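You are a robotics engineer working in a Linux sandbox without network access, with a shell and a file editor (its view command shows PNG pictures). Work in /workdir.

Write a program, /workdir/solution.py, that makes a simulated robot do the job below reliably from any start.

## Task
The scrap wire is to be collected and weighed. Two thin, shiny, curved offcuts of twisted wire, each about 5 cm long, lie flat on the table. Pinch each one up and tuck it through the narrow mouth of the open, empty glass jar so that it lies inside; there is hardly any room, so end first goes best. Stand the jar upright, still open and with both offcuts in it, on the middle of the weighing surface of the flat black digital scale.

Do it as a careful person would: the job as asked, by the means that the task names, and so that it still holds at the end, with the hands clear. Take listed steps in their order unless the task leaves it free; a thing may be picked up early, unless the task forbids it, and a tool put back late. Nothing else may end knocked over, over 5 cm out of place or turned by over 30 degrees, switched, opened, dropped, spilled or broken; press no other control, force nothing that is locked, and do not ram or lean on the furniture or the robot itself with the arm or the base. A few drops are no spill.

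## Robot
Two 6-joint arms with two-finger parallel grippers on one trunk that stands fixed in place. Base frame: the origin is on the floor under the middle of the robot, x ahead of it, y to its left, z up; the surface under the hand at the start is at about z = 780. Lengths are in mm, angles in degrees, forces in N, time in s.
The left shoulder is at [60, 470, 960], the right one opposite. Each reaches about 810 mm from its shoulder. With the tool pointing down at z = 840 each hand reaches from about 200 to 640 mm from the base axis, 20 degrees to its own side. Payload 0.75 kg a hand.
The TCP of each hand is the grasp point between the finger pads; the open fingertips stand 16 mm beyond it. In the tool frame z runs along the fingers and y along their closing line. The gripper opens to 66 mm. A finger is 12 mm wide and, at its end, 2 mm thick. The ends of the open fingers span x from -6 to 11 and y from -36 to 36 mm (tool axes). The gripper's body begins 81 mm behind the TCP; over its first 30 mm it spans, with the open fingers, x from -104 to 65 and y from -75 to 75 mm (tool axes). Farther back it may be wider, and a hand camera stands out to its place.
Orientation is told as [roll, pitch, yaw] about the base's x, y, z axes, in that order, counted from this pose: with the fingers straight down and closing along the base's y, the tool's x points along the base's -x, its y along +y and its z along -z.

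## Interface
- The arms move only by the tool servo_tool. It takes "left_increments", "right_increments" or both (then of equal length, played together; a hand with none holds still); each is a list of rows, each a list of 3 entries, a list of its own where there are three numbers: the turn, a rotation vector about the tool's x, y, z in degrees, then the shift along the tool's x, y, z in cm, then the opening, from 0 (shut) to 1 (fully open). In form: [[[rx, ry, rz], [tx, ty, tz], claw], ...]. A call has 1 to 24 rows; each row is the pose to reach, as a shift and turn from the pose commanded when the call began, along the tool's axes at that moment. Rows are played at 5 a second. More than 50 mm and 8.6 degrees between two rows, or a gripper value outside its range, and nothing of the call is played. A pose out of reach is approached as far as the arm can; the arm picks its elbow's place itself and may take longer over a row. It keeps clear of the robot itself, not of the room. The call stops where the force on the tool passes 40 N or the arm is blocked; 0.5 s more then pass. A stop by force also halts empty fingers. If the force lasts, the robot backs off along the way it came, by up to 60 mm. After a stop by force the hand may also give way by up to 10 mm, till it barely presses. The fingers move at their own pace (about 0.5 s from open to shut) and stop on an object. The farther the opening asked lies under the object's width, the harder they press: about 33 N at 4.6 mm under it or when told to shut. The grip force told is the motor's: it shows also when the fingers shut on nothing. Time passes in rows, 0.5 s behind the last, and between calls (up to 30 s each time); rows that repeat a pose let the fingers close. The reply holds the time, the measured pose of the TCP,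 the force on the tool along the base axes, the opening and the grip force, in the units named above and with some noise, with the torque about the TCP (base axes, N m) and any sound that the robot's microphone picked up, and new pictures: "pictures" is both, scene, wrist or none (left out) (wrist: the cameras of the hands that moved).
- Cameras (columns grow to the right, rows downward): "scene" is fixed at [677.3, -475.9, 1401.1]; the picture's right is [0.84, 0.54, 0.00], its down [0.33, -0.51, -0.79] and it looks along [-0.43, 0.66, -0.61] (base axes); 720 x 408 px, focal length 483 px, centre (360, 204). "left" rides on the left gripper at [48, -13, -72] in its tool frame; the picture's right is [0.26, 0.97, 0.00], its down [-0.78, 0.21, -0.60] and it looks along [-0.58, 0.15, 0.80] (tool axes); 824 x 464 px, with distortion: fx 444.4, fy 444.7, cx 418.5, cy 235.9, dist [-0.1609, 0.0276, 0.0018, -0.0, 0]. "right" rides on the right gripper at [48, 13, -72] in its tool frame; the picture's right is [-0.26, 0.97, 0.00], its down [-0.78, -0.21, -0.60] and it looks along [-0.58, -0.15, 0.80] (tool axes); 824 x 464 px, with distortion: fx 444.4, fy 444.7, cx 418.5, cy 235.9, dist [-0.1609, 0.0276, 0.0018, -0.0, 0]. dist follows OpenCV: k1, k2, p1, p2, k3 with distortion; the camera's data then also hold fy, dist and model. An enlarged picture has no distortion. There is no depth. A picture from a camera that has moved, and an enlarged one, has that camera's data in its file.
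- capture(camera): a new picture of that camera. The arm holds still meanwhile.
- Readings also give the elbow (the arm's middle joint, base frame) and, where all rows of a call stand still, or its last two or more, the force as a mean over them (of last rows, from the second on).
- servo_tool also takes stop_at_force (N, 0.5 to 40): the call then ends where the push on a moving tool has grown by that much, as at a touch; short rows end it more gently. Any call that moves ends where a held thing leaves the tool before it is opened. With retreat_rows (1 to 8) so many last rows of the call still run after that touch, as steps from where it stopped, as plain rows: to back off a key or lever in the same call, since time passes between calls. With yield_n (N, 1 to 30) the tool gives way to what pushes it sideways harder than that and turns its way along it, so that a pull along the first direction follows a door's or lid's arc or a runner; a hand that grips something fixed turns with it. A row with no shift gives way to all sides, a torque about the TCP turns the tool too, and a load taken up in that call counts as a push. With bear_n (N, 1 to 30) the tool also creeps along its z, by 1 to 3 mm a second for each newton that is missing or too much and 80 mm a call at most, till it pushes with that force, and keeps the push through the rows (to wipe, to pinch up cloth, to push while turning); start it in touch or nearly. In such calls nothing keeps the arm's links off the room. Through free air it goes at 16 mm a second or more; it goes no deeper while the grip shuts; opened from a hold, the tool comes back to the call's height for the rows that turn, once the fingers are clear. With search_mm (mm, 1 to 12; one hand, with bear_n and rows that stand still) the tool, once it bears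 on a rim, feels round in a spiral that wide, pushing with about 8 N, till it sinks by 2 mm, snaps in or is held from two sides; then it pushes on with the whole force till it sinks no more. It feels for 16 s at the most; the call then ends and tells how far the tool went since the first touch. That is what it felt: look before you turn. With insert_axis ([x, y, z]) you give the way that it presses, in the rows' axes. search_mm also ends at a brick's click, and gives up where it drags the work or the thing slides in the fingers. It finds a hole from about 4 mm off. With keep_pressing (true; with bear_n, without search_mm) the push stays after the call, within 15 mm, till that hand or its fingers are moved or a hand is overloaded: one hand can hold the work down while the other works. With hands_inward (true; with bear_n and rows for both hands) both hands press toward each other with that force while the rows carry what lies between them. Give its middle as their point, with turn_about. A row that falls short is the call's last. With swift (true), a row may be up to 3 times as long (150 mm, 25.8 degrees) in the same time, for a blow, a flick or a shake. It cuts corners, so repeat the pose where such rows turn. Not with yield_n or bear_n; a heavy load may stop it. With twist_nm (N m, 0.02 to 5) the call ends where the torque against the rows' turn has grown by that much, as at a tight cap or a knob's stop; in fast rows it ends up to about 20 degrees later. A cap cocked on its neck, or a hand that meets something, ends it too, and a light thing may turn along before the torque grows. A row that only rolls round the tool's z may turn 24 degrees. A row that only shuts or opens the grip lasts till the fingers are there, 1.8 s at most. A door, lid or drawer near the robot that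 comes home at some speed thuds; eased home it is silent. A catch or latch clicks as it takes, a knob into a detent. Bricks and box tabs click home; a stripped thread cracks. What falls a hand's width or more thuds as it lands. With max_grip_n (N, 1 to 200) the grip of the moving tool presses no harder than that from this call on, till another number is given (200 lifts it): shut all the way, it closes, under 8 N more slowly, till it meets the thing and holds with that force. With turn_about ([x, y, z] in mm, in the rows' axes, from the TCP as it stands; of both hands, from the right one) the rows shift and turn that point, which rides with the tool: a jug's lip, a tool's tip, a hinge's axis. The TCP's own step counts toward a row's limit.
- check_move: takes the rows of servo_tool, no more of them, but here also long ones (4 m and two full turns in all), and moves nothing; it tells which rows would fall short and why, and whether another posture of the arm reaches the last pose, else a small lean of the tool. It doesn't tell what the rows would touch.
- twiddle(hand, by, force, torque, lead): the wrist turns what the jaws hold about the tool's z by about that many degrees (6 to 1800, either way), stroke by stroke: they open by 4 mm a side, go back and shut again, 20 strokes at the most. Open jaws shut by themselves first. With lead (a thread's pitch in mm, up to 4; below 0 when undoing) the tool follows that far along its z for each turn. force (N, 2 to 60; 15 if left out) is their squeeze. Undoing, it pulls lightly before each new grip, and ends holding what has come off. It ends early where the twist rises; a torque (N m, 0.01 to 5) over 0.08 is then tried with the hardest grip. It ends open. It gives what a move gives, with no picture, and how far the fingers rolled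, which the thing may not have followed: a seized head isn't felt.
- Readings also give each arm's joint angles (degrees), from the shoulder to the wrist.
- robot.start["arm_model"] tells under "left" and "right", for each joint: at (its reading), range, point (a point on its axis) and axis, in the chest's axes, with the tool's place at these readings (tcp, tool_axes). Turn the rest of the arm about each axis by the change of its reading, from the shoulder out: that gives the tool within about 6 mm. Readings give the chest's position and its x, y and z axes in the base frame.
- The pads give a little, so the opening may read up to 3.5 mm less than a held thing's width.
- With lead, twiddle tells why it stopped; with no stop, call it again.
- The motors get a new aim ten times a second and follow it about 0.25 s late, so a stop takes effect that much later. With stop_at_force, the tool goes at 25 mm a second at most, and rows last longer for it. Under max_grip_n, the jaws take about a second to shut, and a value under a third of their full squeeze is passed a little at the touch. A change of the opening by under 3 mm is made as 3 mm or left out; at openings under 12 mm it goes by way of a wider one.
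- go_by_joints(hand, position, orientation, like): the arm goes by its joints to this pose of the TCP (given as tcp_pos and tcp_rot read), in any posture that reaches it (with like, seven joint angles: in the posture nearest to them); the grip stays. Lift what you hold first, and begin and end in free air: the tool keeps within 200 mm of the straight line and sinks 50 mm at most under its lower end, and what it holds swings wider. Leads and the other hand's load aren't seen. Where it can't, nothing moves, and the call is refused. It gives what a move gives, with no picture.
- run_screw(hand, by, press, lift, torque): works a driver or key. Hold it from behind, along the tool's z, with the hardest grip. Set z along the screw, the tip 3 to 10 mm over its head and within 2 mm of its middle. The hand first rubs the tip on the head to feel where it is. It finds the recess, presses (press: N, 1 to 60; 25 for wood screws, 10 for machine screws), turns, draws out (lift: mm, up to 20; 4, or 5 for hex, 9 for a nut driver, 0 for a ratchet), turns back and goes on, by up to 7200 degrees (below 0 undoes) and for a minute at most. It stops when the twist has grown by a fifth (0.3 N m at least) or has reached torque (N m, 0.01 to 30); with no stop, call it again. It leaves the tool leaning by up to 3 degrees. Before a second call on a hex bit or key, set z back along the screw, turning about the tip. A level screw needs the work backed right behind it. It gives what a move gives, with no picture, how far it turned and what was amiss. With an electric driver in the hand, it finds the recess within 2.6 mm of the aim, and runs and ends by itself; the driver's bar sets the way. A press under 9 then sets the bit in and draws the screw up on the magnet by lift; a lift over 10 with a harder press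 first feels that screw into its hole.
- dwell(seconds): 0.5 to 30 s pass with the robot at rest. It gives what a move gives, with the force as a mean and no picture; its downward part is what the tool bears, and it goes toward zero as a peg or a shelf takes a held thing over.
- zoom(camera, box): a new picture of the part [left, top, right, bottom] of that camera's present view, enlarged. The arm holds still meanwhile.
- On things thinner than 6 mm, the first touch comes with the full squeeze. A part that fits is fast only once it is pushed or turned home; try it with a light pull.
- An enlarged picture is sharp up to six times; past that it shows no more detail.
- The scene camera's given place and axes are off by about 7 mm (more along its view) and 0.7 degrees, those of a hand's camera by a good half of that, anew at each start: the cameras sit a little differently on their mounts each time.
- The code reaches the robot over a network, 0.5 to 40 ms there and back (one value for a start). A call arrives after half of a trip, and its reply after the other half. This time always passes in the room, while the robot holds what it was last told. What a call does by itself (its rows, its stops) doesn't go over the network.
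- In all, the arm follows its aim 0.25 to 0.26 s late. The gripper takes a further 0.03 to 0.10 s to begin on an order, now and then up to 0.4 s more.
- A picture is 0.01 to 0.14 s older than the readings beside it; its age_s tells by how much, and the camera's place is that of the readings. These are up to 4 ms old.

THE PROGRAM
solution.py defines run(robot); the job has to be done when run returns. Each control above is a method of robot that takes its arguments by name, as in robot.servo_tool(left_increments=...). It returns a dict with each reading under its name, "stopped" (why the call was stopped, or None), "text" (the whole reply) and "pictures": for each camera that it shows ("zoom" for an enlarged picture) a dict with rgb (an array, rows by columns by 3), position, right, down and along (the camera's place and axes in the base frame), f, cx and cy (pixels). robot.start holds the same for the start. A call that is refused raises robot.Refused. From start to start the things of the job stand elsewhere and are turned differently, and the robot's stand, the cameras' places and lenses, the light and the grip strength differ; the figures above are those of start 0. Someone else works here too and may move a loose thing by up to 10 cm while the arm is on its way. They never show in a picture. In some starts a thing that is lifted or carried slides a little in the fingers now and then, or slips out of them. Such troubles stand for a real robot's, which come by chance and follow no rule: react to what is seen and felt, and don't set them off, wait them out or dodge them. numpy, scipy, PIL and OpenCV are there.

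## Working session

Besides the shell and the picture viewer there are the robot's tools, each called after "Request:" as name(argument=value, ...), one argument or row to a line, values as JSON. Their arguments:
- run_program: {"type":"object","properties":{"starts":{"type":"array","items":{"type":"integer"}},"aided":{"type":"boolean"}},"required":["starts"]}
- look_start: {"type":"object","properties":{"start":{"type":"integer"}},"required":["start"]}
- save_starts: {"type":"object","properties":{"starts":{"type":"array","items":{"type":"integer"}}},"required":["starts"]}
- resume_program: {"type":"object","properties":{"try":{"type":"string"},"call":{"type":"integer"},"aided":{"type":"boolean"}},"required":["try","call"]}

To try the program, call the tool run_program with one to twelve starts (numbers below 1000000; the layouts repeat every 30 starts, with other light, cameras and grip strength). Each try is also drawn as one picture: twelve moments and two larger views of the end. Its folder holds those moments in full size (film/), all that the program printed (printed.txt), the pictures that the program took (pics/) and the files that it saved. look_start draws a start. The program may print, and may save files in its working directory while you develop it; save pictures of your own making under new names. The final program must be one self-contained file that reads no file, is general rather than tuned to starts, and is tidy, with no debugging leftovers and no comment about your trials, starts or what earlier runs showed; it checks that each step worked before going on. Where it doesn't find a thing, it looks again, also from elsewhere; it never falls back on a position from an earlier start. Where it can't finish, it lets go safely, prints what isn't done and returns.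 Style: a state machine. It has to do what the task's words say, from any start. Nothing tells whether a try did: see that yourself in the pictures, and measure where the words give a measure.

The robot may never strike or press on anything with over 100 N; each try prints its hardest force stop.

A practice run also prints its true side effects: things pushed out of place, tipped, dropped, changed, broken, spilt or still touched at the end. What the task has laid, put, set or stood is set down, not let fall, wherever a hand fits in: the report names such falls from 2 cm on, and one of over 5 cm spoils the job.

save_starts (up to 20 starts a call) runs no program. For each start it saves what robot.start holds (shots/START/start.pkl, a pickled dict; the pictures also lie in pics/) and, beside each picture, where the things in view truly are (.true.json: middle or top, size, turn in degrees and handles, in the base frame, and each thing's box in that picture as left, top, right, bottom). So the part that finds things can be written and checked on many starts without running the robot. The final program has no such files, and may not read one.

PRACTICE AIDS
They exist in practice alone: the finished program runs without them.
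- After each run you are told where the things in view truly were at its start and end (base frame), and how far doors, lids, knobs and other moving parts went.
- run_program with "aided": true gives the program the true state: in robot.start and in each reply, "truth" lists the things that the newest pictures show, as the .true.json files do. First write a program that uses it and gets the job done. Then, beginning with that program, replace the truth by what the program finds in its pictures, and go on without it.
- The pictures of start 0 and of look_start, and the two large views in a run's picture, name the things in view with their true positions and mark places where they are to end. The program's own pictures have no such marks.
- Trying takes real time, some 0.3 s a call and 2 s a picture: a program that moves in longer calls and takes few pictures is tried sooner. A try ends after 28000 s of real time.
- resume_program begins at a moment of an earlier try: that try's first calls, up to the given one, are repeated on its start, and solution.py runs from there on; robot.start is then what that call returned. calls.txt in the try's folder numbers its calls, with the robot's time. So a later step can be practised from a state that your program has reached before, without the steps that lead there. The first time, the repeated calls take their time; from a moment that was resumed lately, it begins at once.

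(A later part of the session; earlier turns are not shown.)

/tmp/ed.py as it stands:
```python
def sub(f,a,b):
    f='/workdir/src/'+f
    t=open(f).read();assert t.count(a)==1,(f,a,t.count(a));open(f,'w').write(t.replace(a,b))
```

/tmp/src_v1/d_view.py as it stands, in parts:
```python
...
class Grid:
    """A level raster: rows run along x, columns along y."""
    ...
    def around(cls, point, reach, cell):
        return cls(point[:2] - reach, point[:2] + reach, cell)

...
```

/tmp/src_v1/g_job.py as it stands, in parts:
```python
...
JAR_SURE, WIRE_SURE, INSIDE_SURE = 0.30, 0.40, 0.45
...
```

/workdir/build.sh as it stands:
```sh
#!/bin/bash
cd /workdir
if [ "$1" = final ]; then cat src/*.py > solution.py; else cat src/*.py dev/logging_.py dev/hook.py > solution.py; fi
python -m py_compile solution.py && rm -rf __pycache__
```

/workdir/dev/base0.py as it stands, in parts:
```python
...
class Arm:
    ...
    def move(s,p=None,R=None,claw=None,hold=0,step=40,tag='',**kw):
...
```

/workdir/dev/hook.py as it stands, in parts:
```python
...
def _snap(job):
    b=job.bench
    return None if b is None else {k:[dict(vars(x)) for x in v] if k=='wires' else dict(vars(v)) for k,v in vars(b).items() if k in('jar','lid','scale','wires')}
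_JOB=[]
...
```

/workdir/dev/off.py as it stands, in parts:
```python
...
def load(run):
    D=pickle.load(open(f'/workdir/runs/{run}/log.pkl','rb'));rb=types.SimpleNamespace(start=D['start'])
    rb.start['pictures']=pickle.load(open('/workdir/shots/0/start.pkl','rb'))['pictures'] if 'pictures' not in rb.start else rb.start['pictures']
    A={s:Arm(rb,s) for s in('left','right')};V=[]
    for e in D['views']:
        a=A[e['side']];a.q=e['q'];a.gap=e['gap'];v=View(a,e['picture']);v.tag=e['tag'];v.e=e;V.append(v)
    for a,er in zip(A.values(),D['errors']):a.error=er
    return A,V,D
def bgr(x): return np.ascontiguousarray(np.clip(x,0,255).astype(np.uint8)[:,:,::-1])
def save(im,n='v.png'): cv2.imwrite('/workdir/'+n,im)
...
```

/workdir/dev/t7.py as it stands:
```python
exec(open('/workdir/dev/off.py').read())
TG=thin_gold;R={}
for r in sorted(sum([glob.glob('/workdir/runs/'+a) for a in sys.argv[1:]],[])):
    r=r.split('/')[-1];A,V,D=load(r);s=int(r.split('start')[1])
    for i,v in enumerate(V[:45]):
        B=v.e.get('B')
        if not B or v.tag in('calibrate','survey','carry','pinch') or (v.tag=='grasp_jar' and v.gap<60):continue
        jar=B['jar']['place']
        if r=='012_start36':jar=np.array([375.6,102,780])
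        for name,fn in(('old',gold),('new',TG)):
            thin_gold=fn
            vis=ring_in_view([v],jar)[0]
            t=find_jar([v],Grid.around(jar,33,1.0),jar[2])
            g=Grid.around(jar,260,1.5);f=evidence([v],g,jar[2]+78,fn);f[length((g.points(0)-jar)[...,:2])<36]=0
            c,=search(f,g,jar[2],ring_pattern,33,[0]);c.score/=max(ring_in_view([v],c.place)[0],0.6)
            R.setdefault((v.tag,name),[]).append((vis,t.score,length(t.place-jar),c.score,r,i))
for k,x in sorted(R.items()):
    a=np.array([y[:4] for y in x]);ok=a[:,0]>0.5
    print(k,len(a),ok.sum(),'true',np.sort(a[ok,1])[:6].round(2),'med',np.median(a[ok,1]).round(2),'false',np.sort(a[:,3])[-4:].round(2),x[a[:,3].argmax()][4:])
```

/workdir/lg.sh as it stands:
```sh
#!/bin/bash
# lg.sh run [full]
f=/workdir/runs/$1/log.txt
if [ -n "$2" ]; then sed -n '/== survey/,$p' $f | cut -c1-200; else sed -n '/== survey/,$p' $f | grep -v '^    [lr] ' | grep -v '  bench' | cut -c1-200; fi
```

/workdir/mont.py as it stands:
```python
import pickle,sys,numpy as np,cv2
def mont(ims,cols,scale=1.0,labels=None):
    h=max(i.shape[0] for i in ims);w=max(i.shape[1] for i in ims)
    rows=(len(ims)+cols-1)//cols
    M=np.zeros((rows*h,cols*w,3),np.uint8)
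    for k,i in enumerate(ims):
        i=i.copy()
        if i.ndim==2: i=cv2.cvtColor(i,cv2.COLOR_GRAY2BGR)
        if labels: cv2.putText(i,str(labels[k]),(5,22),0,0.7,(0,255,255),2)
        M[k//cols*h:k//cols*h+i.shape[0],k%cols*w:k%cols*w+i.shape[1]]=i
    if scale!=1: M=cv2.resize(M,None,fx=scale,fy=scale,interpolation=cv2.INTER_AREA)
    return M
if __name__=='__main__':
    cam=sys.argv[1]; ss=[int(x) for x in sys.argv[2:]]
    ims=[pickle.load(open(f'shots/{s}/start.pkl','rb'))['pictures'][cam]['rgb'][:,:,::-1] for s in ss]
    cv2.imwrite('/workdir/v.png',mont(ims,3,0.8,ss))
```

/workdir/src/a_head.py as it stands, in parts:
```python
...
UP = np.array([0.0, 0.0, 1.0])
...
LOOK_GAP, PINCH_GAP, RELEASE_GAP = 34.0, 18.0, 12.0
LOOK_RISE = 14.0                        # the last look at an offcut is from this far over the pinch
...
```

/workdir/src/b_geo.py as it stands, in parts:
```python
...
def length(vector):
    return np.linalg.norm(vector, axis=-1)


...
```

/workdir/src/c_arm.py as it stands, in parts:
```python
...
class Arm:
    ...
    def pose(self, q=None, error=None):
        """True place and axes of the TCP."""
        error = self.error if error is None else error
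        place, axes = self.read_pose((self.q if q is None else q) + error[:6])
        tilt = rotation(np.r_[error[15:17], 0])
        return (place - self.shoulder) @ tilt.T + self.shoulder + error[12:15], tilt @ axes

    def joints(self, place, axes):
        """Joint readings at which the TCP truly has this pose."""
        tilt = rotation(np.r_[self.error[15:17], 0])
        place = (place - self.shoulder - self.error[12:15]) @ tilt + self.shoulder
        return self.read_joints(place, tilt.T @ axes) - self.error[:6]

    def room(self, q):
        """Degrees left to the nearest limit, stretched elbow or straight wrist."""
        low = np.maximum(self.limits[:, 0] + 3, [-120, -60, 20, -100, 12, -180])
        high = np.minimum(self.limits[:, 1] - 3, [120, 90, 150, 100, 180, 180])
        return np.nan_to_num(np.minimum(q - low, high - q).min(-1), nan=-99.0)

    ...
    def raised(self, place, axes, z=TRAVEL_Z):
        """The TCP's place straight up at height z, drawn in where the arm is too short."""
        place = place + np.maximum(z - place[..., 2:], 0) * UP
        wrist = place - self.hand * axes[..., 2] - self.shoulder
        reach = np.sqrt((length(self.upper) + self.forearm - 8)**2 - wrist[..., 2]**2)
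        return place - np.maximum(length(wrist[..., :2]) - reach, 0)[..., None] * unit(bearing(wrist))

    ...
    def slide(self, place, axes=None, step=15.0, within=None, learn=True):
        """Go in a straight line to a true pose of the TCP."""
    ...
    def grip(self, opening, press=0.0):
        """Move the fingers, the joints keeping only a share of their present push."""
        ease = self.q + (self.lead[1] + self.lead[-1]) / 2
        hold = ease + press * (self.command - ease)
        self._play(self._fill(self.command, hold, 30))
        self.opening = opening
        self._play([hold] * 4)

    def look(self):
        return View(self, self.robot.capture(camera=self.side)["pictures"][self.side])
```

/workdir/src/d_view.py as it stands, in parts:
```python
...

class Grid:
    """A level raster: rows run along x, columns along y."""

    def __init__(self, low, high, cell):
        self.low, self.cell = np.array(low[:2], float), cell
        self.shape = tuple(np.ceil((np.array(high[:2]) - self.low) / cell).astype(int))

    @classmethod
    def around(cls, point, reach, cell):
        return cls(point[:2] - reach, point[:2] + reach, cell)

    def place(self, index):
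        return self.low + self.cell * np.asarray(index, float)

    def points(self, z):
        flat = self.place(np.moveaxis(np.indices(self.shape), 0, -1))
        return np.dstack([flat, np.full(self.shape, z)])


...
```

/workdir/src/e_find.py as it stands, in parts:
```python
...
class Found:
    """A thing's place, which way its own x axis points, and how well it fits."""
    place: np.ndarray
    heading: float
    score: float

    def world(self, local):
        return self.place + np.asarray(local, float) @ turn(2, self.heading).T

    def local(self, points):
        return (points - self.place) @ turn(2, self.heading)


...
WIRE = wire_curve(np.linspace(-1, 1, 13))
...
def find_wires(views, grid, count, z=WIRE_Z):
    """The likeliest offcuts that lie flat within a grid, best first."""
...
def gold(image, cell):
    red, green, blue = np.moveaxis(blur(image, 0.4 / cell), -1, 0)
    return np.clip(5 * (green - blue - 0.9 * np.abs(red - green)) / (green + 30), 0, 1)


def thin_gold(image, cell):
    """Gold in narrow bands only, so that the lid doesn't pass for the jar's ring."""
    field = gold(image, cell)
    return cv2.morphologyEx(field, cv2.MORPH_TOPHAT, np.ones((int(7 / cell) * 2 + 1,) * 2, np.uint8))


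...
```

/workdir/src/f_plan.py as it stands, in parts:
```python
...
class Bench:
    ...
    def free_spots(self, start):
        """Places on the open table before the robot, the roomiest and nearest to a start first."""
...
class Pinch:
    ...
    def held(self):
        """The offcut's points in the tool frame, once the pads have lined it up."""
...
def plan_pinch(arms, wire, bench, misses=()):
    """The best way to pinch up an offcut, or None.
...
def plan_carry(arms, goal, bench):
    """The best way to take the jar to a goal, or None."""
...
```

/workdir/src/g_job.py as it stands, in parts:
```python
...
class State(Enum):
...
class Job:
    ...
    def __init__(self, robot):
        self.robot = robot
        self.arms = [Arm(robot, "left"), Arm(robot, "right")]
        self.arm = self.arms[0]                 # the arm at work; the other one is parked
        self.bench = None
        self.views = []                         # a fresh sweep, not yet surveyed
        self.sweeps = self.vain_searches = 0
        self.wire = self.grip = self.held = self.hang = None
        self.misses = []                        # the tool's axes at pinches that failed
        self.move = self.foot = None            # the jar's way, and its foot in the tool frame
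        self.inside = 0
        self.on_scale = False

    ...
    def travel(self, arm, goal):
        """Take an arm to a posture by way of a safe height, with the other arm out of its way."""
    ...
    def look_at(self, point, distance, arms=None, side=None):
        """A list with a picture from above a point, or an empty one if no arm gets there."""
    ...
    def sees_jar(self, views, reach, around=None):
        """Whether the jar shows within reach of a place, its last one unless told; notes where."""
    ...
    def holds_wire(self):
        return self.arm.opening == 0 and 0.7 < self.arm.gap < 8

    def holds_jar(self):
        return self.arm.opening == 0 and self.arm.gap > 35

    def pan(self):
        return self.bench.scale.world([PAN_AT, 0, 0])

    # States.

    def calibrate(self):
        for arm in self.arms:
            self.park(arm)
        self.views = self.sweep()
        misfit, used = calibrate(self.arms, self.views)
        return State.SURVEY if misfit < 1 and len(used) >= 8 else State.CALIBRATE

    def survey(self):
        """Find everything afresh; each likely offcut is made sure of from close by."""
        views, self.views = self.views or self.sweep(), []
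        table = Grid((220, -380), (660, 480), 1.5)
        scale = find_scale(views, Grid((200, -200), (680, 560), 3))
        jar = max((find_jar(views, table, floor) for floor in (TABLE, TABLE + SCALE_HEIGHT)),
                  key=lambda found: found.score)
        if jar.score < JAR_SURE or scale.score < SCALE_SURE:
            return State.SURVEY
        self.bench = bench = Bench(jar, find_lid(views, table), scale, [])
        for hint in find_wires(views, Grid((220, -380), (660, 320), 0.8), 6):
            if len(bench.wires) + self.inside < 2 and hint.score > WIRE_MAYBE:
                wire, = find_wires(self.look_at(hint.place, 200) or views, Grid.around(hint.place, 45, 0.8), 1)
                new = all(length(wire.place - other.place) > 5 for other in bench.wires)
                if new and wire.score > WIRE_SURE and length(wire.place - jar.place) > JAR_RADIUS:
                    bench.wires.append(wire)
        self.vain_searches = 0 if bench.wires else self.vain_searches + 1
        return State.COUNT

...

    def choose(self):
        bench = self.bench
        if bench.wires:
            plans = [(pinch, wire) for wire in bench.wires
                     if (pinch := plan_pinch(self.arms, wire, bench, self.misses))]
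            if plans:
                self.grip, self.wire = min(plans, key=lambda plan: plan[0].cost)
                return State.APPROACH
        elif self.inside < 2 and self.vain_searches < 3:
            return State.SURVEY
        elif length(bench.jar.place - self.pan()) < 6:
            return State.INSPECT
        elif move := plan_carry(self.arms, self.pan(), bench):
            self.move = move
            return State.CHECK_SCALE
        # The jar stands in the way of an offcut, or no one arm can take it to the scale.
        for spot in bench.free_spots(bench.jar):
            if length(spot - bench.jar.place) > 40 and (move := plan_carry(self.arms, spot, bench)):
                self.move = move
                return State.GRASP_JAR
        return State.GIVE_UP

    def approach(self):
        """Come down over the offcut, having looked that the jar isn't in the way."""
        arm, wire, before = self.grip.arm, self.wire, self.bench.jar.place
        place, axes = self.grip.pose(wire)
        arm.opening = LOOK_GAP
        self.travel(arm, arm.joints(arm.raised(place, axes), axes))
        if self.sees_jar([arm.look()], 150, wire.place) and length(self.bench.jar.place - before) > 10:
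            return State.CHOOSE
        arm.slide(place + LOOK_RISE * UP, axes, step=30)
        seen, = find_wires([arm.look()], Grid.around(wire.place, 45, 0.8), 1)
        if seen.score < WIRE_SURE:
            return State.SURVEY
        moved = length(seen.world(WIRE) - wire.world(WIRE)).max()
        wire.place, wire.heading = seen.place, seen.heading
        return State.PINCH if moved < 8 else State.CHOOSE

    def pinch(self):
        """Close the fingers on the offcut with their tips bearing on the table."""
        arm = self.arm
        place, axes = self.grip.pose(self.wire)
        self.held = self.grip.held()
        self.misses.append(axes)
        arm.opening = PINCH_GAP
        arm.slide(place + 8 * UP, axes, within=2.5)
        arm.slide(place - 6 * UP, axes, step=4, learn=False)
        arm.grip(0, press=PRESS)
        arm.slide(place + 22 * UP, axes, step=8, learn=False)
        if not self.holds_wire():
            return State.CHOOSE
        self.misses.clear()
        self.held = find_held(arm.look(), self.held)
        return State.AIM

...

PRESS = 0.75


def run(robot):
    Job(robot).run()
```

View /workdir/v.png

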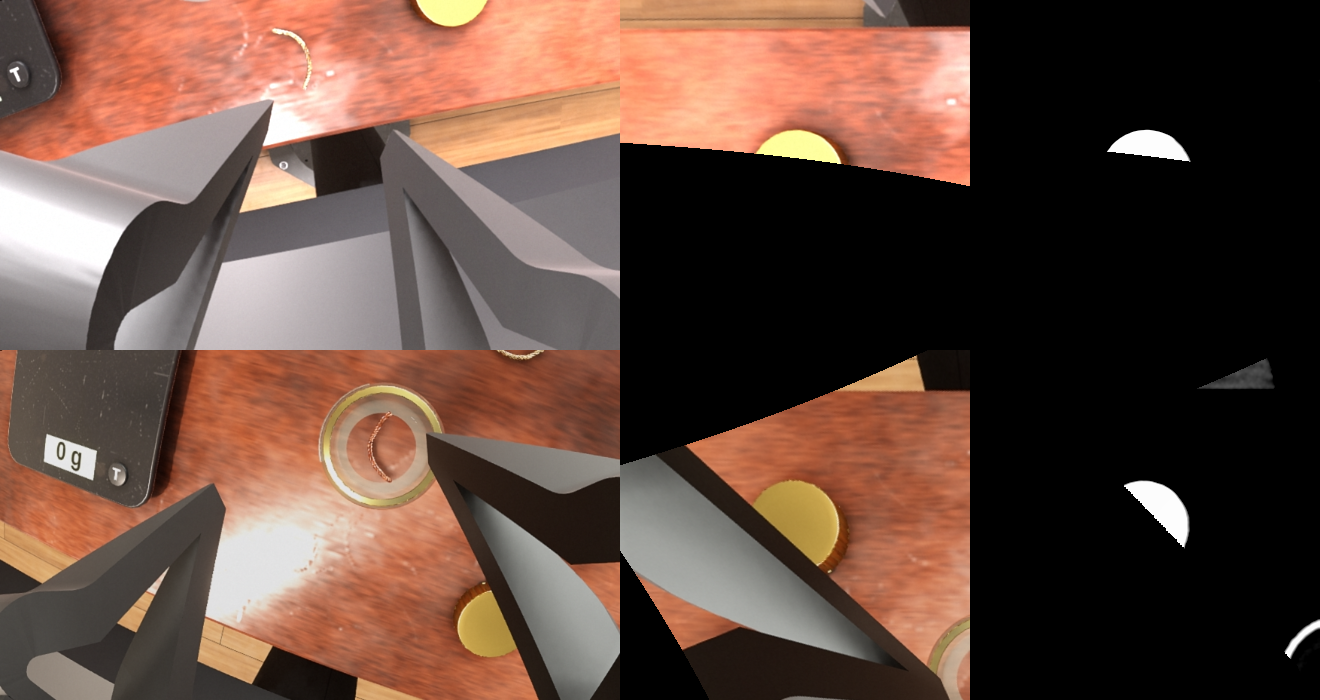

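```bash
cd /workdir && python - <<'E'
exec(open('/tmp/ed.py').read())
sub('e_find.py','''    field = gold(image, cell)
    return cv2.morphologyEx(field, cv2.MORPH_TOPHAT, np.ones((int(7 / cell) * 2 + 1,) * 2, np.uint8))
''','''    disc = cv2.getStructuringElement(cv2.MORPH_ELLIPSE, (int(4.5 / cell) * 2 + 1,) * 2)
    return cv2.morphologyEx(gold(image, cell), cv2.MORPH_TOPHAT, disc)
''')
sub('c_arm.py','[-120, -60, 20, -100, 12, -180]','[-120, -60, 30, -100, 12, -180]')
sub('c_arm.py','self.forearm - 8)**2','self.forearm - 24)**2')
sub('d_view.py','''    score: float

''' if False else '''class Grid:''','''class Grid:''')
sub('e_find.py','''    score: float

    def world''','''    score: float
    views: tuple = ()       # the pictures that show it best

    def world''')
g='g_job.py'
sub(g,'''                wire, = find_wires(self.look_at(hint.place, 200) or views, Grid.around(hint.place, 45, 0.8), 1)
''','''                close = self.look_at(hint.place, 200) or views
                wire, = find_wires(close, Grid.around(hint.place, 45, 0.8), 1)
''')
sub(g,'bench.wires.append(wire)','bench.wires.append(replace(wire, views=tuple(close)))')
sub(g,'''        place, axes = self.grip.pose(wire)
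        arm.opening = LOOK_GAP
        self.travel(arm, arm.joints(arm.raised(place, axes), axes))
        if self.sees_jar([arm.look()], 150, wire.place) and length(self.bench.jar.place - before) > 10:
            return State.CHOOSE
        arm.slide(place + LOOK_RISE * UP, axes, step=30)
        seen, = find_wires([arm.look()], Grid.around(wire.place, 45, 0.8), 1)
        if seen.score < WIRE_SURE:
            return State.SURVEY
        moved = length(seen.world(WIRE) - wire.world(WIRE)).max()
        wire.place, wire.heading = seen.place, seen.heading
        return State.PINCH if moved < 8 else State.CHOOSE
''','''        place, axes = self.grip.pose(wire)
        self.misses.append(axes)
        arm.opening = LOOK_GAP
        self.travel(arm, arm.joints(arm.raised(place, axes), axes))
        high = arm.look()
        if self.sees_jar([high], 150, wire.place) and length(self.bench.jar.place - before) > 10:
            return State.COUNT
        arm.slide(place + LOOK_RISE * UP, axes, step=30)
        seen, = find_wires([*wire.views, high, arm.look()], Grid.around(wire.place, 45, 0.8), 1)
        if seen.score < WIRE_SURE or length(seen.world(WIRE) - wire.world(WIRE)).max() > 6:
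            return State.SURVEY
        wire.place, wire.heading = seen.place, seen.heading
        return State.PINCH
''')
sub(g,'''        self.held = self.grip.held()
        self.misses.append(axes)
''','''        self.held = self.grip.held()
''')
sub(g,'arm.grip(0, press=PRESS)','arm.grip(0, press=0.8)')
sub(g,'''PRESS = 0.75


''','')
sub(g,'''        if not self.holds_wire():
            return State.CHOOSE
        self.misses.clear()''','''        if not self.holds_wire():
            return State.RECOVER
        self.misses.clear()''')
sub(g,"# the tool's axes at pinches that failed","# the tool's axes at pinches tried in vain")
t=open('/workdir/src/g_job.py').read()
a=t.index('    def choose(self):');b=t.index('    def approach(self):')
t=t[:a]+'''    def choose(self):
        """Decide what comes next: an offcut while any is left, then the jar."""
        bench = self.bench
        if bench.wires:
            self.grip, self.wire = self.easiest_pinch(bench)
            cost = self.grip.cost if self.grip else np.inf
            if cost > 7 and (move := plan_shift(self.arms, bench)):
                then, _ = self.easiest_pinch(replace(bench, jar=replace(bench.jar, place=move.goal)))
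                if then and then.cost + 3 < cost:
                    self.move = move
                    return State.GRASP_JAR
            return State.APPROACH if self.grip else State.GIVE_UP
        if self.inside < 2 and self.vain_searches < 3:
            return State.SURVEY
        if length(bench.jar.place - self.pan()) < 6:
            return State.INSPECT
        self.move = plan_carry(self.arms, self.pan(), bench) or plan_shift(self.arms, bench)
        return State.CHECK_SCALE if self.move else State.GIVE_UP

'''+t[b:]
t=t.replace('''    # States.
''','''    def easiest_pinch(self, bench):
        plans = [(pinch, wire) for wire in bench.wires
                 if (pinch := plan_pinch(self.arms, wire, bench, self.misses))]
        return min(plans, key=lambda plan: plan[0].cost, default=(None, None))

    # States.
''')
open('/workdir/src/g_job.py','w').write(t)
open('/workdir/src/f_plan.py','a').write('''

def plan_shift(arms, bench):
    """A way to stand the jar elsewhere on the table, out of the offcuts' way, or None."""
    for spot in bench.free_spots(bench.jar):
        if length(spot - bench.jar.place) > 40 and (move := plan_carry(arms, spot, bench)):
            return move
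    return None
''')
t=open('/workdir/dev/hook.py').read()
t=t.replace("{k:[dict(vars(x)) for x in v] if k=='wires' else dict(vars(v))","{k:[dict(vars(x),views=()) for x in v] if k=='wires' else dict(vars(v))")
open('/workdir/dev/hook.py','w').write(t)
E
tail -22 src/f_plan.py | head -14; python dev/t7.py '011*' '012*' '010_start[28]' | grep new; python dev/t2.py | awk '{n=split($0,p,"|"); for(i=1;i<=n;i++) if (p[i] ~ /NONE|RELAY| c[3-9]/) print $1, p[i]}'
```

```text
def plan_carry(arms, goal, bench):
    """The best way to take the jar to a goal, or None."""
    swing, lean, roll = choices(range(-60, 61, 15), range(10, 51, 5), (-180, 0, 180))
    options = []
    for arm in arms:
        first = tool_axes(arm.heading_to(bench.jar.place) + swing, lean, roll)
        last = tool_axes(arm.heading_to(goal) + swing, lean, roll)
        ends = [(neck_grip(foot, axes), axes) for foot, axes in ((bench.jar.place, first), (goal, last))]
        room = np.min([arm.room_at(place + rise * UP, axes) for place, axes in ends for rise in (0, 45)], 0)
        clear = np.min([bench.clearance(place, axes, FULL_GAP, False) for place, axes in ends], 0)
        cost = np.abs(lean - 20) / 20 + np.abs(swing) / 60 + 4 * shortfall(room, 15)**2 + 0.7 * (roll == 0)
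        options += [Carry(arm, goal, first[i], last[i], cost[i])
                    for i in np.flatnonzero((room > 0) & (clear > 15))]
    return min(options, key=lambda carry: carry.cost, default=None)
('aim', 'new') 20 20 true [0.35 0.45 0.46 0.5  0.5  0.5 ] med 0.54 false [0.08 0.09 0.11 0.11] ('011_start57', 16)
('approach', 'new') 85 14 true [0.58 0.58 0.59 0.59 0.6  0.63] med 0.65 false [0.14 0.14 0.16 0.16] ('012_start51', 16)
('approach_wire', 'new') 25 0 true [] med nan false [0.03 0.05 0.1  0.14] ('011_start51', 14)
('count', 'new') 28 28 true [0.29 0.55 0.55 0.55 0.57 0.59] med 0.64 false [0.06 0.08 0.1  0.12] ('011_start36', 40)
('grasp_jar', 'new') 15 15 true [0.59 0.63 0.64 0.64 0.66 0.66] med 0.67 false [0.04 0.04 0.06 0.08] ('011_start36', 41)
('tuck', 'new') 38 33 true [0.35 0.39 0.4  0.44 0.45 0.48] med 0.55 false [0.11 0.11 0.11 0.13] ('011_start42', 18)
3  r c4.3 sw  40 L 35 R  180 room 12 RELAY 0.25 to [ 480. -120.] False 2s
6  l c4.6 sw  32 L 10 R  180 room 30 v1.0 h30 k2.1
7  r c4.2 sw  26 L 35 R  180 room 17 RELAY 0.25 to [ 480. -160.] False 2s
9 9 r c8.1 sw  32 L 35 R  180 room  1 RELAY 0.65 to [ 420. -160.] False 2s 
9  r c4.9 sw  20 L 35 R  180 room 10 RELAY 0.65 to [ 480. -140.] False 1s
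10  l c3.6 sw -36 L 40 R   -0 room 16 v1.0 h36 k0.1
12  r c3.8 sw  19 L 25 R  180 room 21 RELAY 0.25 to [ 300. -200.] False 2s
15 15 l c4.5 sw  38 L 20 R   -0 room  8 v1.0 h29 k1.3 
21  r c5.5 sw  20 L 35 R  180 room 15 RELAY 0.65 to [ 480. -200.] False 2s
22  r c4.2 sw  24 L 35 R  180 room 17 RELAY -0.25 to [ 360. -180.] False 2s
27 27 r c4.0 sw -75 L 25 R  180 room 18 RELAY -0.45 to [ 480. -180.] False 1s 
```

```bash
cd /workdir && ./build.sh
```

```text
(no output)
```

Request:
run_program(
  starts=[39,81,87,63,66,75,70],
)

```text
start 39: the program ran to its end; ended at 361 s after 195 calls; force stops 0; side effects: none; picture: runs/013_start39/film.png
truly, at the start (base frame, mm): twisted copper offcut middle [539.0, 31.0, 781.0], turned 134.0 degrees; empty bead jar middle [457.0, 102.0, 826.0], turned 149.0 degrees; twisted brass offcut middle [578.0, -49.0, 781.0], turned -80.0 degrees; bead scale pan top [488.0, 250.0, 798.0], turned -90.0 degrees; bead scale tare button middle [384.0, 195.0, 799.0], slid to -0.0 (shut 0.0, open 2.0); bead scale middle [470.0, 250.0, 789.0], turned -90.0 degrees; lid of the empty bead jar middle [370.0, -100.0, 787.0], turned -90.0 degrees; coiler crank middle [655.0, 312.0, 899.0], turned to 0.0 degrees (shut 0.0, open 360.0)
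truly, at the end (base frame, mm): twisted copper offcut middle [492.0, 249.0, 803.0], turned -46.0 degrees; empty bead jar middle [488.0, 246.0, 844.0], turned 159.0 degrees; twisted brass offcut middle [482.0, 235.0, 803.0], turned 137.0 degrees; bead scale pan top [488.0, 250.0, 798.0], turned -90.0 degrees; coiler crank middle [655.0, 312.0, 899.0], turned to 0.0 degrees (shut 0.0, open 360.0); bead scale middle [470.0, 250.0, 789.0], turned -90.0 degrees; trailing bead plant middle [653.0, -397.0, 837.0], turned -90.0 degrees; flat copper tree middle [658.0, -511.0, 821.0], turned -90.0 degrees; bead scale tare button middle [384.0, 195.0, 799.0], slid to -0.0 (shut 0.0, open 2.0); little copper tree middle [661.0, -603.0, 820.0], turned -90.0 degrees; small bead plant middle [642.0, -685.0, 815.0], turned -90.0 degrees; coiler reel middle [728.0, 400.0, 820.0], turned to 0.0 degrees (shut 0.0, open 360.0)
truly, parts that move: bead scale tare button slides from 0 (shut) to 2 (open) mm: -0 at the start, -0 to -0 on the way, -0 at the end; coiler crank turns from 0 (shut) to 360 (open) degrees: 0 at the start, 0 to 0 on the way, 0 at the end; coiler reel turns from 0 (shut) to 360 (open) degrees: 0 at the start, 0 to 0 on the way, 0 at the end; turntable switch slides from 0 (shut) to 16 (open) mm: 0 at the start, 0 to 0 on the way, 0 at the end
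cali surv coun choo appr pinc aim lay_ surv coun choo appr pinc aim tuck coun choo gras carr coun choo appr pinc aim tuck coun choo chec gras carr coun choo insp with

start 81: the program ran to its end; ended at 317 s after 176 calls; force stops 0; side effects: none; picture: runs/013_start81/film.png
truly, at the start (base frame, mm): twisted copper offcut middle [385.0, -66.0, 781.0], turned -46.0 degrees; empty bead jar middle [441.0, 102.0, 826.0], turned 84.0 degrees; twisted brass offcut middle [512.0, -1.0, 781.0], turned -58.0 degrees; bead scale pan top [438.0, 250.0, 798.0], turned -90.0 degrees; bead scale tare button middle [334.0, 195.0, 799.0], slid to -0.0 (shut 0.0, open 2.0); bead scale middle [420.0, 250.0, 789.0], turned -90.0 degrees; lid of the empty bead jar middle [320.0, -100.0, 787.0], turned -90.0 degrees; coiler crank middle [605.0, 312.0, 899.0], turned to 0.0 degrees (shut 0.0, open 360.0); coiler reel middle [678.0, 400.0, 820.0], turned to 0.0 degrees (shut 0.0, open 360.0); bead dish middle [700.0, 200.0, 806.0], turned -90.0 degrees; tree pendant in its resin mould middle [605.0, -45.0, 786.0], turned -90.0 degrees
truly, at the end (base frame, mm): twisted copper offcut middle [437.0, 247.0, 803.0], turned 115.0 degrees; empty bead jar middle [439.0, 250.0, 844.0], turned 98.0 degrees; twisted brass offcut middle [438.0, 245.0, 805.0], turned -10.0 degrees; bead scale pan top [438.0, 250.0, 798.0], turned -90.0 degrees; trailing bead plant middle [603.0, -397.0, 837.0], turned -90.0 degrees; flat copper tree middle [608.0, -511.0, 821.0], turned -90.0 degrees; bead scale middle [420.0, 250.0, 789.0], turned -90.0 degrees; little copper tree middle [611.0, -603.0, 820.0], turned -90.0 degrees; bead scale tare button middle [334.0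, 195.0, 799.0], slid to -0.0 (shut 0.0, open 2.0); mixed chip tree middle [710.0, -417.0, 843.0], turned -90.0 degrees; small bead plant middle [592.0, -685.0, 815.0], turned -90.0 degrees; lime bead wisteria middle [712.0, -544.0, 850.0], turned -90.0 degrees; lacy copper tree middle [651.0, -289.0, 846.0], turned -90.0 degrees; bronze bead tree middle [698.0, -637.0, 820.0], turned -90.0 degrees
truly, parts that move: bead scale tare button slides from 0 (shut) to 2 (open) mm: -0 at the start, -0 to -0 on the way, -0 at the end; coiler crank turns from 0 (shut) to 360 (open) degrees: 0 at the start, 0 to 0 on the way, 0 at the end; coiler reel turns from 0 (shut) to 360 (open) degrees: 0 at the start, 0 to 0 on the way, 0 at the end; turntable switch slides from 0 (shut) to 16 (open) mm: 0 at the start, 0 to 0 on the way, 0 at the end
cali surv coun choo appr pinc aim tuck coun choo appr pinc aim lay_ surv coun choo appr pinc aim tuck coun choo chec gras carr coun choo insp with

start 87: the program ran to its end; ended at 314 s after 169 calls; force stops 0; side effects: none; picture: runs/013_start87/film.png
truly, at the start (base frame, mm): twisted copper offcut middle [537.0, -184.0, 781.0], turned 106.0 degrees; empty bead jar middle [454.0, 56.0, 826.0], turned 87.0 degrees; twisted brass offcut middle [370.0, 54.0, 781.0], turned -40.0 degrees; bead scale pan top [438.0, 250.0, 798.0], turned -90.0 degrees; lid of the empty bead jar middle [320.0, -100.0, 787.0], turned -90.0 degrees; bead scale tare button middle [334.0, 195.0, 799.0], slid to -0.0 (shut 0.0, open 2.0); bead scale middle [420.0, 250.0, 789.0], turned -90.0 degrees; tree pendant in its resin mould middle [605.0, -45.0, 786.0], turned -90.0 degrees; coiler crank middle [605.0, 312.0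, 899.0], turned to 0.0 degrees (shut 0.0, open 360.0)
truly, at the end (base frame, mm): twisted copper offcut middle [439.0, 250.0, 805.0], turned -163.0 degrees; empty bead jar middle [441.0, 250.0, 844.0], turned 103.0 degrees; twisted brass offcut middle [437.0, 250.0, 803.0], turned -74.0 degrees; bead scale pan top [438.0, 250.0, 798.0], turned -90.0 degrees; coiler crank middle [605.0, 312.0, 899.0], turned to 0.0 degrees (shut 0.0, open 360.0); trailing bead plant middle [603.0, -397.0, 837.0], turned -90.0 degrees; flat copper tree middle [608.0, -511.0, 821.0], turned -90.0 degrees; bead scale middle [420.0, 250.0, 789.0], turned -90.0 degrees; little copper tree middle [611.0, -604.0, 820.0], turned -90.0 degrees; bead scale tare button middle [334.0, 195.0, 799.0], slid to -0.0 (shut 0.0, open 2.0); coiler reel middle [678.0, 400.0, 820.0], turned to 0.0 degrees (shut 0.0, open 360.0); mixed chip tree middle [710.0, -417.0, 843.0], turned -90.0 degrees; small bead plant middle [592.0, -686.0, 815.0], turned -90.0 degrees; lime bead wisteria middle [712.0, -544.0, 850.0], turned -90.0 degrees; dusting brush middle [605.0, 680.0, 788.0], turned -90.0 degrees; lacy copper tree middle [651.0, -289.0, 846.0], turned -90.0 degrees
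truly, parts that move: bead scale tare button slides from 0 (shut) to 2 (open) mm: -0 at the start, -0 to -0 on the way, -0 at the end; coiler crank turns from 0 (shut) to 360 (open) degrees: 0 at the start, 0 to 0 on the way, 0 at the end; coiler reel turns from 0 (shut) to 360 (open) degrees: 0 at the start, 0 to 0 on the way, 0 at the end; turntable switch slides from 0 (shut) to 16 (open) mm: 0 at the start, 0 to 0 on the way, 0 at the end
cali surv coun choo appr pinc aim tuck coun choo appr pinc aim lay_ surv coun choo appr pinc aim tuck coun choo chec gras carr coun choo insp with

start 63: the program ran to its end; ended at 1092 s after 604 calls; force stops 2, the hardest at 40 N; side effects: none; picture: runs/013_start63/film.png
truly, at the start (base frame, mm): twisted copper offcut middle [545.0, 67.0, 781.0], turned -111.0 degrees; empty bead jar middle [399.0, 50.0, 826.0], turned -137.0 degrees; twisted brass offcut middle [483.0, 15.0, 781.0], turned -73.0 degrees; bead scale pan top [488.0, 250.0, 798.0], turned -90.0 degrees; bead scale tare button middle [384.0, 195.0, 799.0], slid to -0.0 (shut 0.0, open 2.0); lid of the empty bead jar middle [370.0, -100.0, 787.0], turned -90.0 degrees; bead scale middle [470.0, 250.0, 789.0], turned -90.0 degrees; coiler crank middle [655.0, 312.0, 899.0], turned to 0.0 degrees (shut 0.0, open 360.0)
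truly, at the end (base frame, mm): empty bead jar middle [399.0, 50.0, 826.0], turned -137.0 degrees; twisted brass offcut middle [403.0, 57.0, 787.0], turned -19.0 degrees; bead scale pan top [488.0, 250.0, 798.0], turned -90.0 degrees; coiler crank middle [655.0, 312.0, 899.0], turned to 0.0 degrees (shut 0.0, open 360.0); bead scale middle [470.0, 250.0, 789.0], turned -90.0 degrees; trailing bead plant middle [653.0, -397.0, 837.0], turned -90.0 degrees; flat copper tree middle [658.0, -511.0, 821.0], turned -90.0 degrees; bead scale tare button middle [384.0, 195.0, 799.0], slid to -0.0 (shut 0.0, open 2.0); little copper tree middle [661.0, -603.0, 820.0], turned -90.0 degrees; small bead plant middle [642.0, -685.0, 815.0], turned -90.0 degrees; coiler reel middle [728.0, 400.0, 820.0], turned to 0.0 degrees (shut 0.0, open 360.0)
truly, parts that move: bead scale tare button slides from 0 (shut) to 2 (open) mm: -0 at the start, -0 to -0 on the way, -0 at the end; coiler crank turns from 0 (shut) to 360 (open) degrees: 0 at the start, 0 to 0 on the way, 0 at the end; coiler reel turns from 0 (shut) to 360 (open) degrees: 0 at the start, 0 to 0 on the way, 0 at the end; turntable switch slides from 0 (shut) to 16 (open) mm: 0 at the start, 0 to 0 on the way, 0 at the end
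Trouble in SURVEY: stopped in row 3 (right hand): the force on the tool passed its limit a
Trouble in RECOVER: stopped in row 3 (right hand): the force on the tool passed its limit 
Not done: the jar was not seen standing on the middle of the scale.
cali surv coun choo appr pinc aim tuck coun choo appr pinc aim lay_ surv coun choo appr pinc aim tuck coun choo chec surv coun choo chec surv coun choo chec surv coun choo chec surv coun choo chec surv coun choo chec surv coun choo chec surv reco reco surv coun choo chec surv coun choo chec surv coun choo chec surv coun choo chec surv coun choo chec give with

start 66: the program ran to its end; ended at 805 s after 479 calls; force stops 0; side effects: none; picture: runs/013_start66/film.png
truly, at the start (base frame, mm): twisted copper offcut middle [435.0, -139.0, 781.0], turned 169.0 degrees; empty bead jar middle [371.0, 101.0, 826.0], turned 100.0 degrees; twisted brass offcut middle [290.0, 57.0, 781.0], turned -1.0 degrees; bead scale pan top [438.0, 300.0, 798.0], turned -90.0 degrees; lid of the empty bead jar middle [320.0, -50.0, 787.0], turned -90.0 degrees; bead scale tare button middle [334.0, 245.0, 799.0], slid to -0.0 (shut 0.0, open 2.0); bead scale middle [420.0, 300.0, 789.0], turned -90.0 degrees; coiler crank middle [605.0, 362.0, 899.0], turned to 0.0 degrees (shut 0.0, open 360.0); tree pendant in its resin mould middle [605.0, 5.0, 786.0], turned -90.0 degrees
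truly, at the end (base frame, mm): twisted copper offcut middle [435.0, -139.0, 781.0], turned 169.0 degrees; empty bead jar middle [371.0, 101.0, 826.0], turned 100.0 degrees; twisted brass offcut middle [290.0, 57.0, 781.0], turned -1.0 degrees; bead scale pan top [438.0, 300.0, 798.0], turned -90.0 degrees; coiler crank middle [605.0, 362.0, 899.0], turned to 0.0 degrees (shut 0.0, open 360.0); bead scale middle [420.0, 300.0, 789.0], turned -90.0 degrees; flat copper tree middle [608.0, -461.0, 821.0], turned -90.0 degrees; bead scale tare button middle [334.0, 245.0, 799.0], slid to -0.0 (shut 0.0, open 2.0); trailing bead plant middle [603.0, -347.0, 837.0], turned -90.0 degrees; little copper tree middle [611.0, -554.0, 820.0], turned -90.0 degrees; small bead plant middle [592.0, -636.0, 815.0], turned -90.0 degrees; coiler reel middle [678.0, 450.0, 820.0], turned to 0.0 degrees (shut 0.0, open 360.0); lime bead wisteria middle [712.0, -494.0, 850.0], turned -90.0 degrees; mixed chip tree middle [710.0, -367.0, 843.0], turned -90.0 degrees; bronze bead tree middle [698.0, -587.0, 820.0], turned -90.0 degrees; black chip tree middle [676.0, -687.0, 838.0], turned -90.0 degrees
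truly, parts that move: bead scale tare button slides from 0 (shut) to 2 (open) mm: -0 at the start, -0 to -0 on the way, -0 at the end; coiler crank turns from 0 (shut) to 360 (open) degrees: 0 at the start, 0 to 0 on the way, 0 at the end; coiler reel turns from 0 (shut) to 360 (open) degrees: 0 at the start, 0 to 0 on the way, 0 at the end; turntable switch slides from 0 (shut) to 16 (open) mm: 0 at the start, 0 to 0 on the way, 0 at the end
Not done: only 0 of the 2 offcuts were seen in the jar.
Not done: the jar was not seen standing on the middle of the scale.
cali surv surv surv surv surv surv surv surv surv surv surv surv surv surv give with

start 75: the program ran to its end; ended at 217 s after 125 calls; force stops 0; side effects: none; picture: runs/013_start75/film.png
truly, at the start (base frame, mm): twisted copper offcut middle [535.0, 54.0, 781.0], turned -169.0 degrees; empty bead jar middle [435.0, 140.0, 826.0], turned -116.0 degrees; twisted brass offcut middle [418.0, -94.0, 781.0], turned -81.0 degrees; bead scale pan top [438.0, 300.0, 798.0], turned -90.0 degrees; lid of the empty bead jar middle [320.0, -50.0, 787.0], turned -90.0 degrees; bead scale tare button middle [334.0, 245.0, 799.0], slid to -0.0 (shut 0.0, open 2.0); bead scale middle [420.0, 300.0, 789.0], turned -90.0 degrees; coiler crank middle [605.0, 362.0, 899.0], turned to 0.0 degrees (shut 0.0, open 360.0); tree pendant in its resin mould middle [605.0, 5.0, 786.0], turned -90.0 degrees
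truly, at the end (base frame, mm): twisted copper offcut middle [437.0, 294.0, 806.0], turned 2.0 degrees; empty bead jar middle [440.0, 298.0, 844.0], turned -79.0 degrees; twisted brass offcut middle [433.0, 295.0, 803.0], turned 79.0 degrees; bead scale pan top [438.0, 300.0, 798.0], turned -90.0 degrees; coiler crank middle [605.0, 362.0, 899.0], turned to 0.0 degrees (shut 0.0, open 360.0); bead scale middle [420.0, 300.0, 789.0], turned -90.0 degrees; flat copper tree middle [608.0, -461.0, 821.0], turned -90.0 degrees; trailing bead plant middle [603.0, -347.0, 837.0], turned -90.0 degrees; bead scale tare button middle [334.0, 245.0, 799.0], slid to -0.0 (shut 0.0, open 2.0); little copper tree middle [611.0, -554.0, 820.0], turned -90.0 degrees; small bead plant middle [592.0, -636.0, 815.0], turned -90.0 degrees; coiler reel middle [678.0, 450.0, 820.0], turned to 0.0 degrees (shut 0.0, open 360.0); lime bead wisteria middle [712.0, -494.0, 850.0], turned -90.0 degrees; mixed chip tree middle [710.0, -367.0, 843.0], turned -90.0 degrees; bronze bead tree middle [698.0, -587.0, 820.0], turned -90.0 degrees; black chip tree middle [676.0, -687.0, 838.0], turned -90.0 degrees
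truly, parts that move: bead scale tare button slides from 0 (shut) to 2 (open) mm: -0 at the start, -0 to -0 on the way, -0 at the end; coiler crank turns from 0 (shut) to 360 (open) degrees: 0 at the start, 0 to 0 on the way, 0 at the end; coiler reel turns from 0 (shut) to 360 (open) degrees: 0 at the start, 0 to 0 on the way, 0 at the end; turntable switch slides from 0 (shut) to 16 (open) mm: 0 at the start, 0 to 0 on the way, 0 at the end
cali surv coun choo appr pinc aim tuck coun choo gras carr coun choo appr pinc aim tuck coun choo chec gras carr coun choo insp with

start 70: the program ran to its end; ended at 907 s after 536 calls; force stops 0; side effects: none; picture: runs/013_start70/film.png
truly, at the start (base frame, mm): twisted copper offcut middle [401.0, -121.0, 781.0], turned 1.0 degrees; empty bead jar middle [404.0, 90.0, 826.0], turned -19.0 degrees; twisted brass offcut middle [319.0, 93.0, 781.0], turned -52.0 degrees; bead scale pan top [438.0, 300.0, 798.0], turned -90.0 degrees; lid of the empty bead jar middle [320.0, -50.0, 787.0], turned -90.0 degrees; bead scale tare button middle [334.0, 245.0, 799.0], slid to -0.0 (shut 0.0, open 2.0); bead scale middle [420.0, 300.0, 789.0], turned -90.0 degrees; coiler crank middle [605.0, 362.0, 899.0], turned to 0.0 degrees (shut 0.0, open 360.0); tree pendant in its resin mould middle [605.0, 5.0, 786.0], turned -90.0 degrees
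truly, at the end (base frame, mm): twisted copper offcut middle [444.0, 158.0, 785.0], turned 74.0 degrees; empty bead jar middle [440.0, 159.0, 826.0], turned -17.0 degrees; twisted brass offcut middle [437.0, 157.0, 787.0], turned -156.0 degrees; bead scale pan top [438.0, 300.0, 798.0], turned -90.0 degrees; coiler crank middle [605.0, 362.0, 899.0], turned to 0.0 degrees (shut 0.0, open 360.0); bead scale middle [420.0, 300.0, 789.0], turned -90.0 degrees; flat copper tree middle [608.0, -461.0, 821.0], turned -90.0 degrees; bead scale tare button middle [334.0, 245.0, 799.0], slid to -0.0 (shut 0.0, open 2.0); trailing bead plant middle [603.0, -347.0, 837.0], turned -90.0 degrees; little copper tree middle [611.0, -554.0, 820.0], turned -90.0 degrees; small bead plant middle [592.0, -636.0, 815.0], turned -90.0 degrees; coiler reel middle [678.0, 450.0, 820.0], turned to 0.0 degrees (shut 0.0, open 360.0); lime bead wisteria middle [712.0, -494.0, 850.0], turned -90.0 degrees; mixed chip tree middle [710.0, -367.0, 843.0], turned -90.0 degrees; bronze bead tree middle [698.0, -587.0, 820.0], turned -90.0 degrees; black chip tree middle [676.0, -687.0, 838.0], turned -90.0 degrees
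truly, parts that move: bead scale tare button slides from 0 (shut) to 2 (open) mm: -0 at the start, -0 to -0 on the way, -0 at the end; coiler crank turns from 0 (shut) to 360 (open) degrees: 0 at the start, 0 to 0 on the way, 0 at the end; coiler reel turns from 0 (shut) to 360 (open) degrees: 0 at the start, 0 to 0 on the way, 0 at the end; turntable switch slides from 0 (shut) to 16 (open) mm: 0 at the start, 0 to 0 on the way, 0 at the end
Not done: the jar was not seen standing on the middle of the scale.
cali surv surv surv surv surv surv coun choo appr pinc aim aim tuck coun choo appr pinc aim tuck coun choo chec surv surv surv surv surv surv surv coun choo chec surv give with
```

```bash
cd /workdir && for s in 66 70 63; do echo "--- $s"; grep -E 'calibrate \(' runs/013_start$s/log.txt; ./lg.sh 013_start$s | grep -E 'find_scale' | cut -c15-70 | paste -sd' ' | fold -w 240; ./lg.sh 013_start$s | grep -A2 find_scale | grep find_jar | head -4 | cut -c1-90; done; grep -B4 -A2 BLOCKED runs/013_start63/log.txt | cut -c1-180; ./lg.sh 013_start63 | grep -A1 '== check_scale' | grep look | head -3;  ./lg.sh 013_start70 | grep -A1 '== check_scale' | grep look | head -3
```

```text
--- 66
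   calibrate (np.float64(0.21), 14)
[([670.0, 385.0, 798.0], 100, 0.23)] [([666.0, 386.0, 798.0], 100, 0.28)] [([668.0, 386.0, 798.0], 102, 0.22)] [([670.0, 386.0, 798.0], 100, 0.26)] [([671.0, 385.0, 798.0], 100, 0.23)] [([668.0, 385.0, 798.0], 102, 0.23)] [([670.0, 387.0, 7
98.0], 100, 0.25)] [([668.0, 384.0, 798.0], 102, 0.22)] [([670.0, 387.0, 798.0], 101, 0.25)] [([668.0, 386.0, 798.0], 100, 0.26)] [([668.0, 385.0, 798.0], 102, 0.23)] [([670.0, 385.0, 798.0], 100, 0.27)] [([654.0, -68.0, 798.0], -100, 0.2)]
 [([668.0, 472.0, 798.0], 76, 0.25)]
   find_jar [([374.5, 101.1, 780.0], 0, np.float64(0.54))]
   find_jar [([366.6, 101.9, 798.0], 0, np.float64(0.12))]
   find_jar [([374.9, 100.7, 780.0], 0, np.float64(0.55))]
   find_jar [([367.0, 101.5, 798.0], 0, np.float64(0.07))]
--- 70
   calibrate (np.float64(0.22), 14)
[([667.0, 386.0, 798.0], 102, 0.25)] [([669.0, 386.0, 798.0], 103, 0.23)] [([418.0, 287.0, 798.0], 4, 0.28)] [([669.0, 387.0, 798.0], 102, 0.25)] [([666.0, 384.0, 798.0], 103, 0.24)] [([425.0, 290.0, 798.0], -1, 0.32)] [([671.0, 387.0, 798.
0], 102, 0.23)] [([417.0, 288.0, 798.0], 4, 0.27)] [([669.0, 388.0, 798.0], 102, 0.23)] [([669.0, 385.0, 798.0], 103, 0.23)] [([419.0, 288.0, 798.0], 4, 0.29)] [([672.0, 386.0, 798.0], 100, 0.25)] [([411.0, 289.0, 798.0], 0, 0.31)] [([674.0
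, 496.0, 798.0], -108, 0.3)]
   find_jar [([405.6, 90.6, 780.0], 0, np.float64(0.66))]
   find_jar [([395.5, 93.2, 798.0], 0, np.float64(0.11))]
   find_jar [([405.6, 90.6, 780.0], 0, np.float64(0.65))]
   find_jar [([588.0, -272.9, 798.0], 0, np.float64(0.1))]
--- 63
   calibrate (np.float64(0.2), 14)
[([472.0, 248.0, 798.0], 0, 0.42)] [([473.0, 245.0, 798.0], -3, 0.44)] [([471.0, 249.0, 798.0], 0, 0.4)] [([474.0, 246.0, 798.0], -3, 0.38)] [([471.0, 248.0, 798.0], 0, 0.45)] [([474.0, 249.0, 798.0], 0, 0.41)] [([475.0, 245.0, 798.0], -4, 
0.38)] [([472.0, 249.0, 798.0], 0, 0.42)] [([472.0, 245.0, 798.0], -2, 0.44)] [([472.0, 248.0, 798.0], 0, 0.4)] [([474.0, 246.0, 798.0], -3, 0.39)] [([471.0, 248.0, 798.0], 0, 0.45)] [([474.0, 249.0, 798.0], 0, 0.42)]
   find_jar [([401.5, 46.8, 780.0], 0, np.float64(0.72))]
   find_jar [([391.0, 36.3, 798.0], 0, np.float64(0.1))]
   find_jar [([401.5, 46.7, 780.0], 0, np.float64(0.68))]
   find_jar [([389.9, 37.0, 798.0], 0, np.float64(0.12))]
    r 7 tcp [ 329.6  -60.6 1021. ] q [48.2 22.9 69.1 23.2 83.8 37.3] lead [-0.1 -0.2 -0.7  0.3 -0.5 -0.1] gap 65.8 F [-15. -16.  -7.] t 729.7
  look 156 right survey
    r 13 tcp [386.5   1.6 978.4] q [ 64.9  49.5  31.  -26.2  96.2 123. ] lead [ 0.2 -0.1 -1.2 -0.5  0.3  0.2] gap 65.8 F [-15. -32.  -8.] t 732.9
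  look 157 right survey
  BLOCKED stopped in row 3 (right hand): the force on the tool passed its limit at 40 N (the readings are from after the stop); the commanded pose is now the measured one | 
    r 13 tcp [399.4  -1.9 971.4] q [ 62.7  47.   36.4 -23.3  90.7 126.8] lead [0. 0. 0. 0. 0. 0.] gap 65.8 F [-17. -31. -10.] t 734.1
Trouble in SURVEY: stopped in row 3 (right hand): the force on the tool passed its limit at 40 N (the readings are from after the stop); the commanded pose is now the measured one
== recover inside 2
    r 1 tcp [400.8  -0.8 979.8] q [ 62.7  47.2  34.4 -23.4  91.7 126.6] lead [ 0.1 -1.4  1.5  0.1 -1.   0.2] gap 65.8 F [-12. -24.  -9.] t 734.8
    r 4 tcp [400.7  -0.5 980.2] q [ 62.7  47.2  34.4 -23.5  91.7 126.6] lead [ 0.  -1.4  1.5  0.2 -1.   0.2] gap 65.8 F [-10. -21.  -8.] t 736.2
  BLOCKED stopped in row 3 (right hand): the force on the tool passed its limit at 40 N (the readings are from after the stop); the commanded pose is now the measured one | 
    r 20 tcp [412.7 -19.2 982.3] q [ 60.4  44.6  38.5 -22.4  90.5 121.3] lead [0. 0. 0. 0. 0. 0.] gap 65.8 F [-17. -28. -10.] t 737.2
Trouble in RECOVER: stopped in row 3 (right hand): the force on the tool passed its limit at 40 N (the readings are from after the stop); the commanded pose is now the measured one
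  look 48 left check_scale
  look 64 left check_scale
  look 80 left check_scale
  look 100 left check_scale
  look 200 left check_scale
```

```bash
cd /workdir && cat > /tmp/x.py <<'E'
exec(open('/workdir/dev/off.py').read())
ims=[];L=[]
for r,ii in(('013_start66',(0,1,6)),('013_start70',(0,1,100)),('013_start63',(0,1,48))):
    A,V,D=load(r)
    for i in ii: ims.append(bgr(V[i].rgb));L.append(f'{r} {i}')
save(mont(ims,3,0.7,L))
E
python /tmp/x.py
```

```text
(no output)
```

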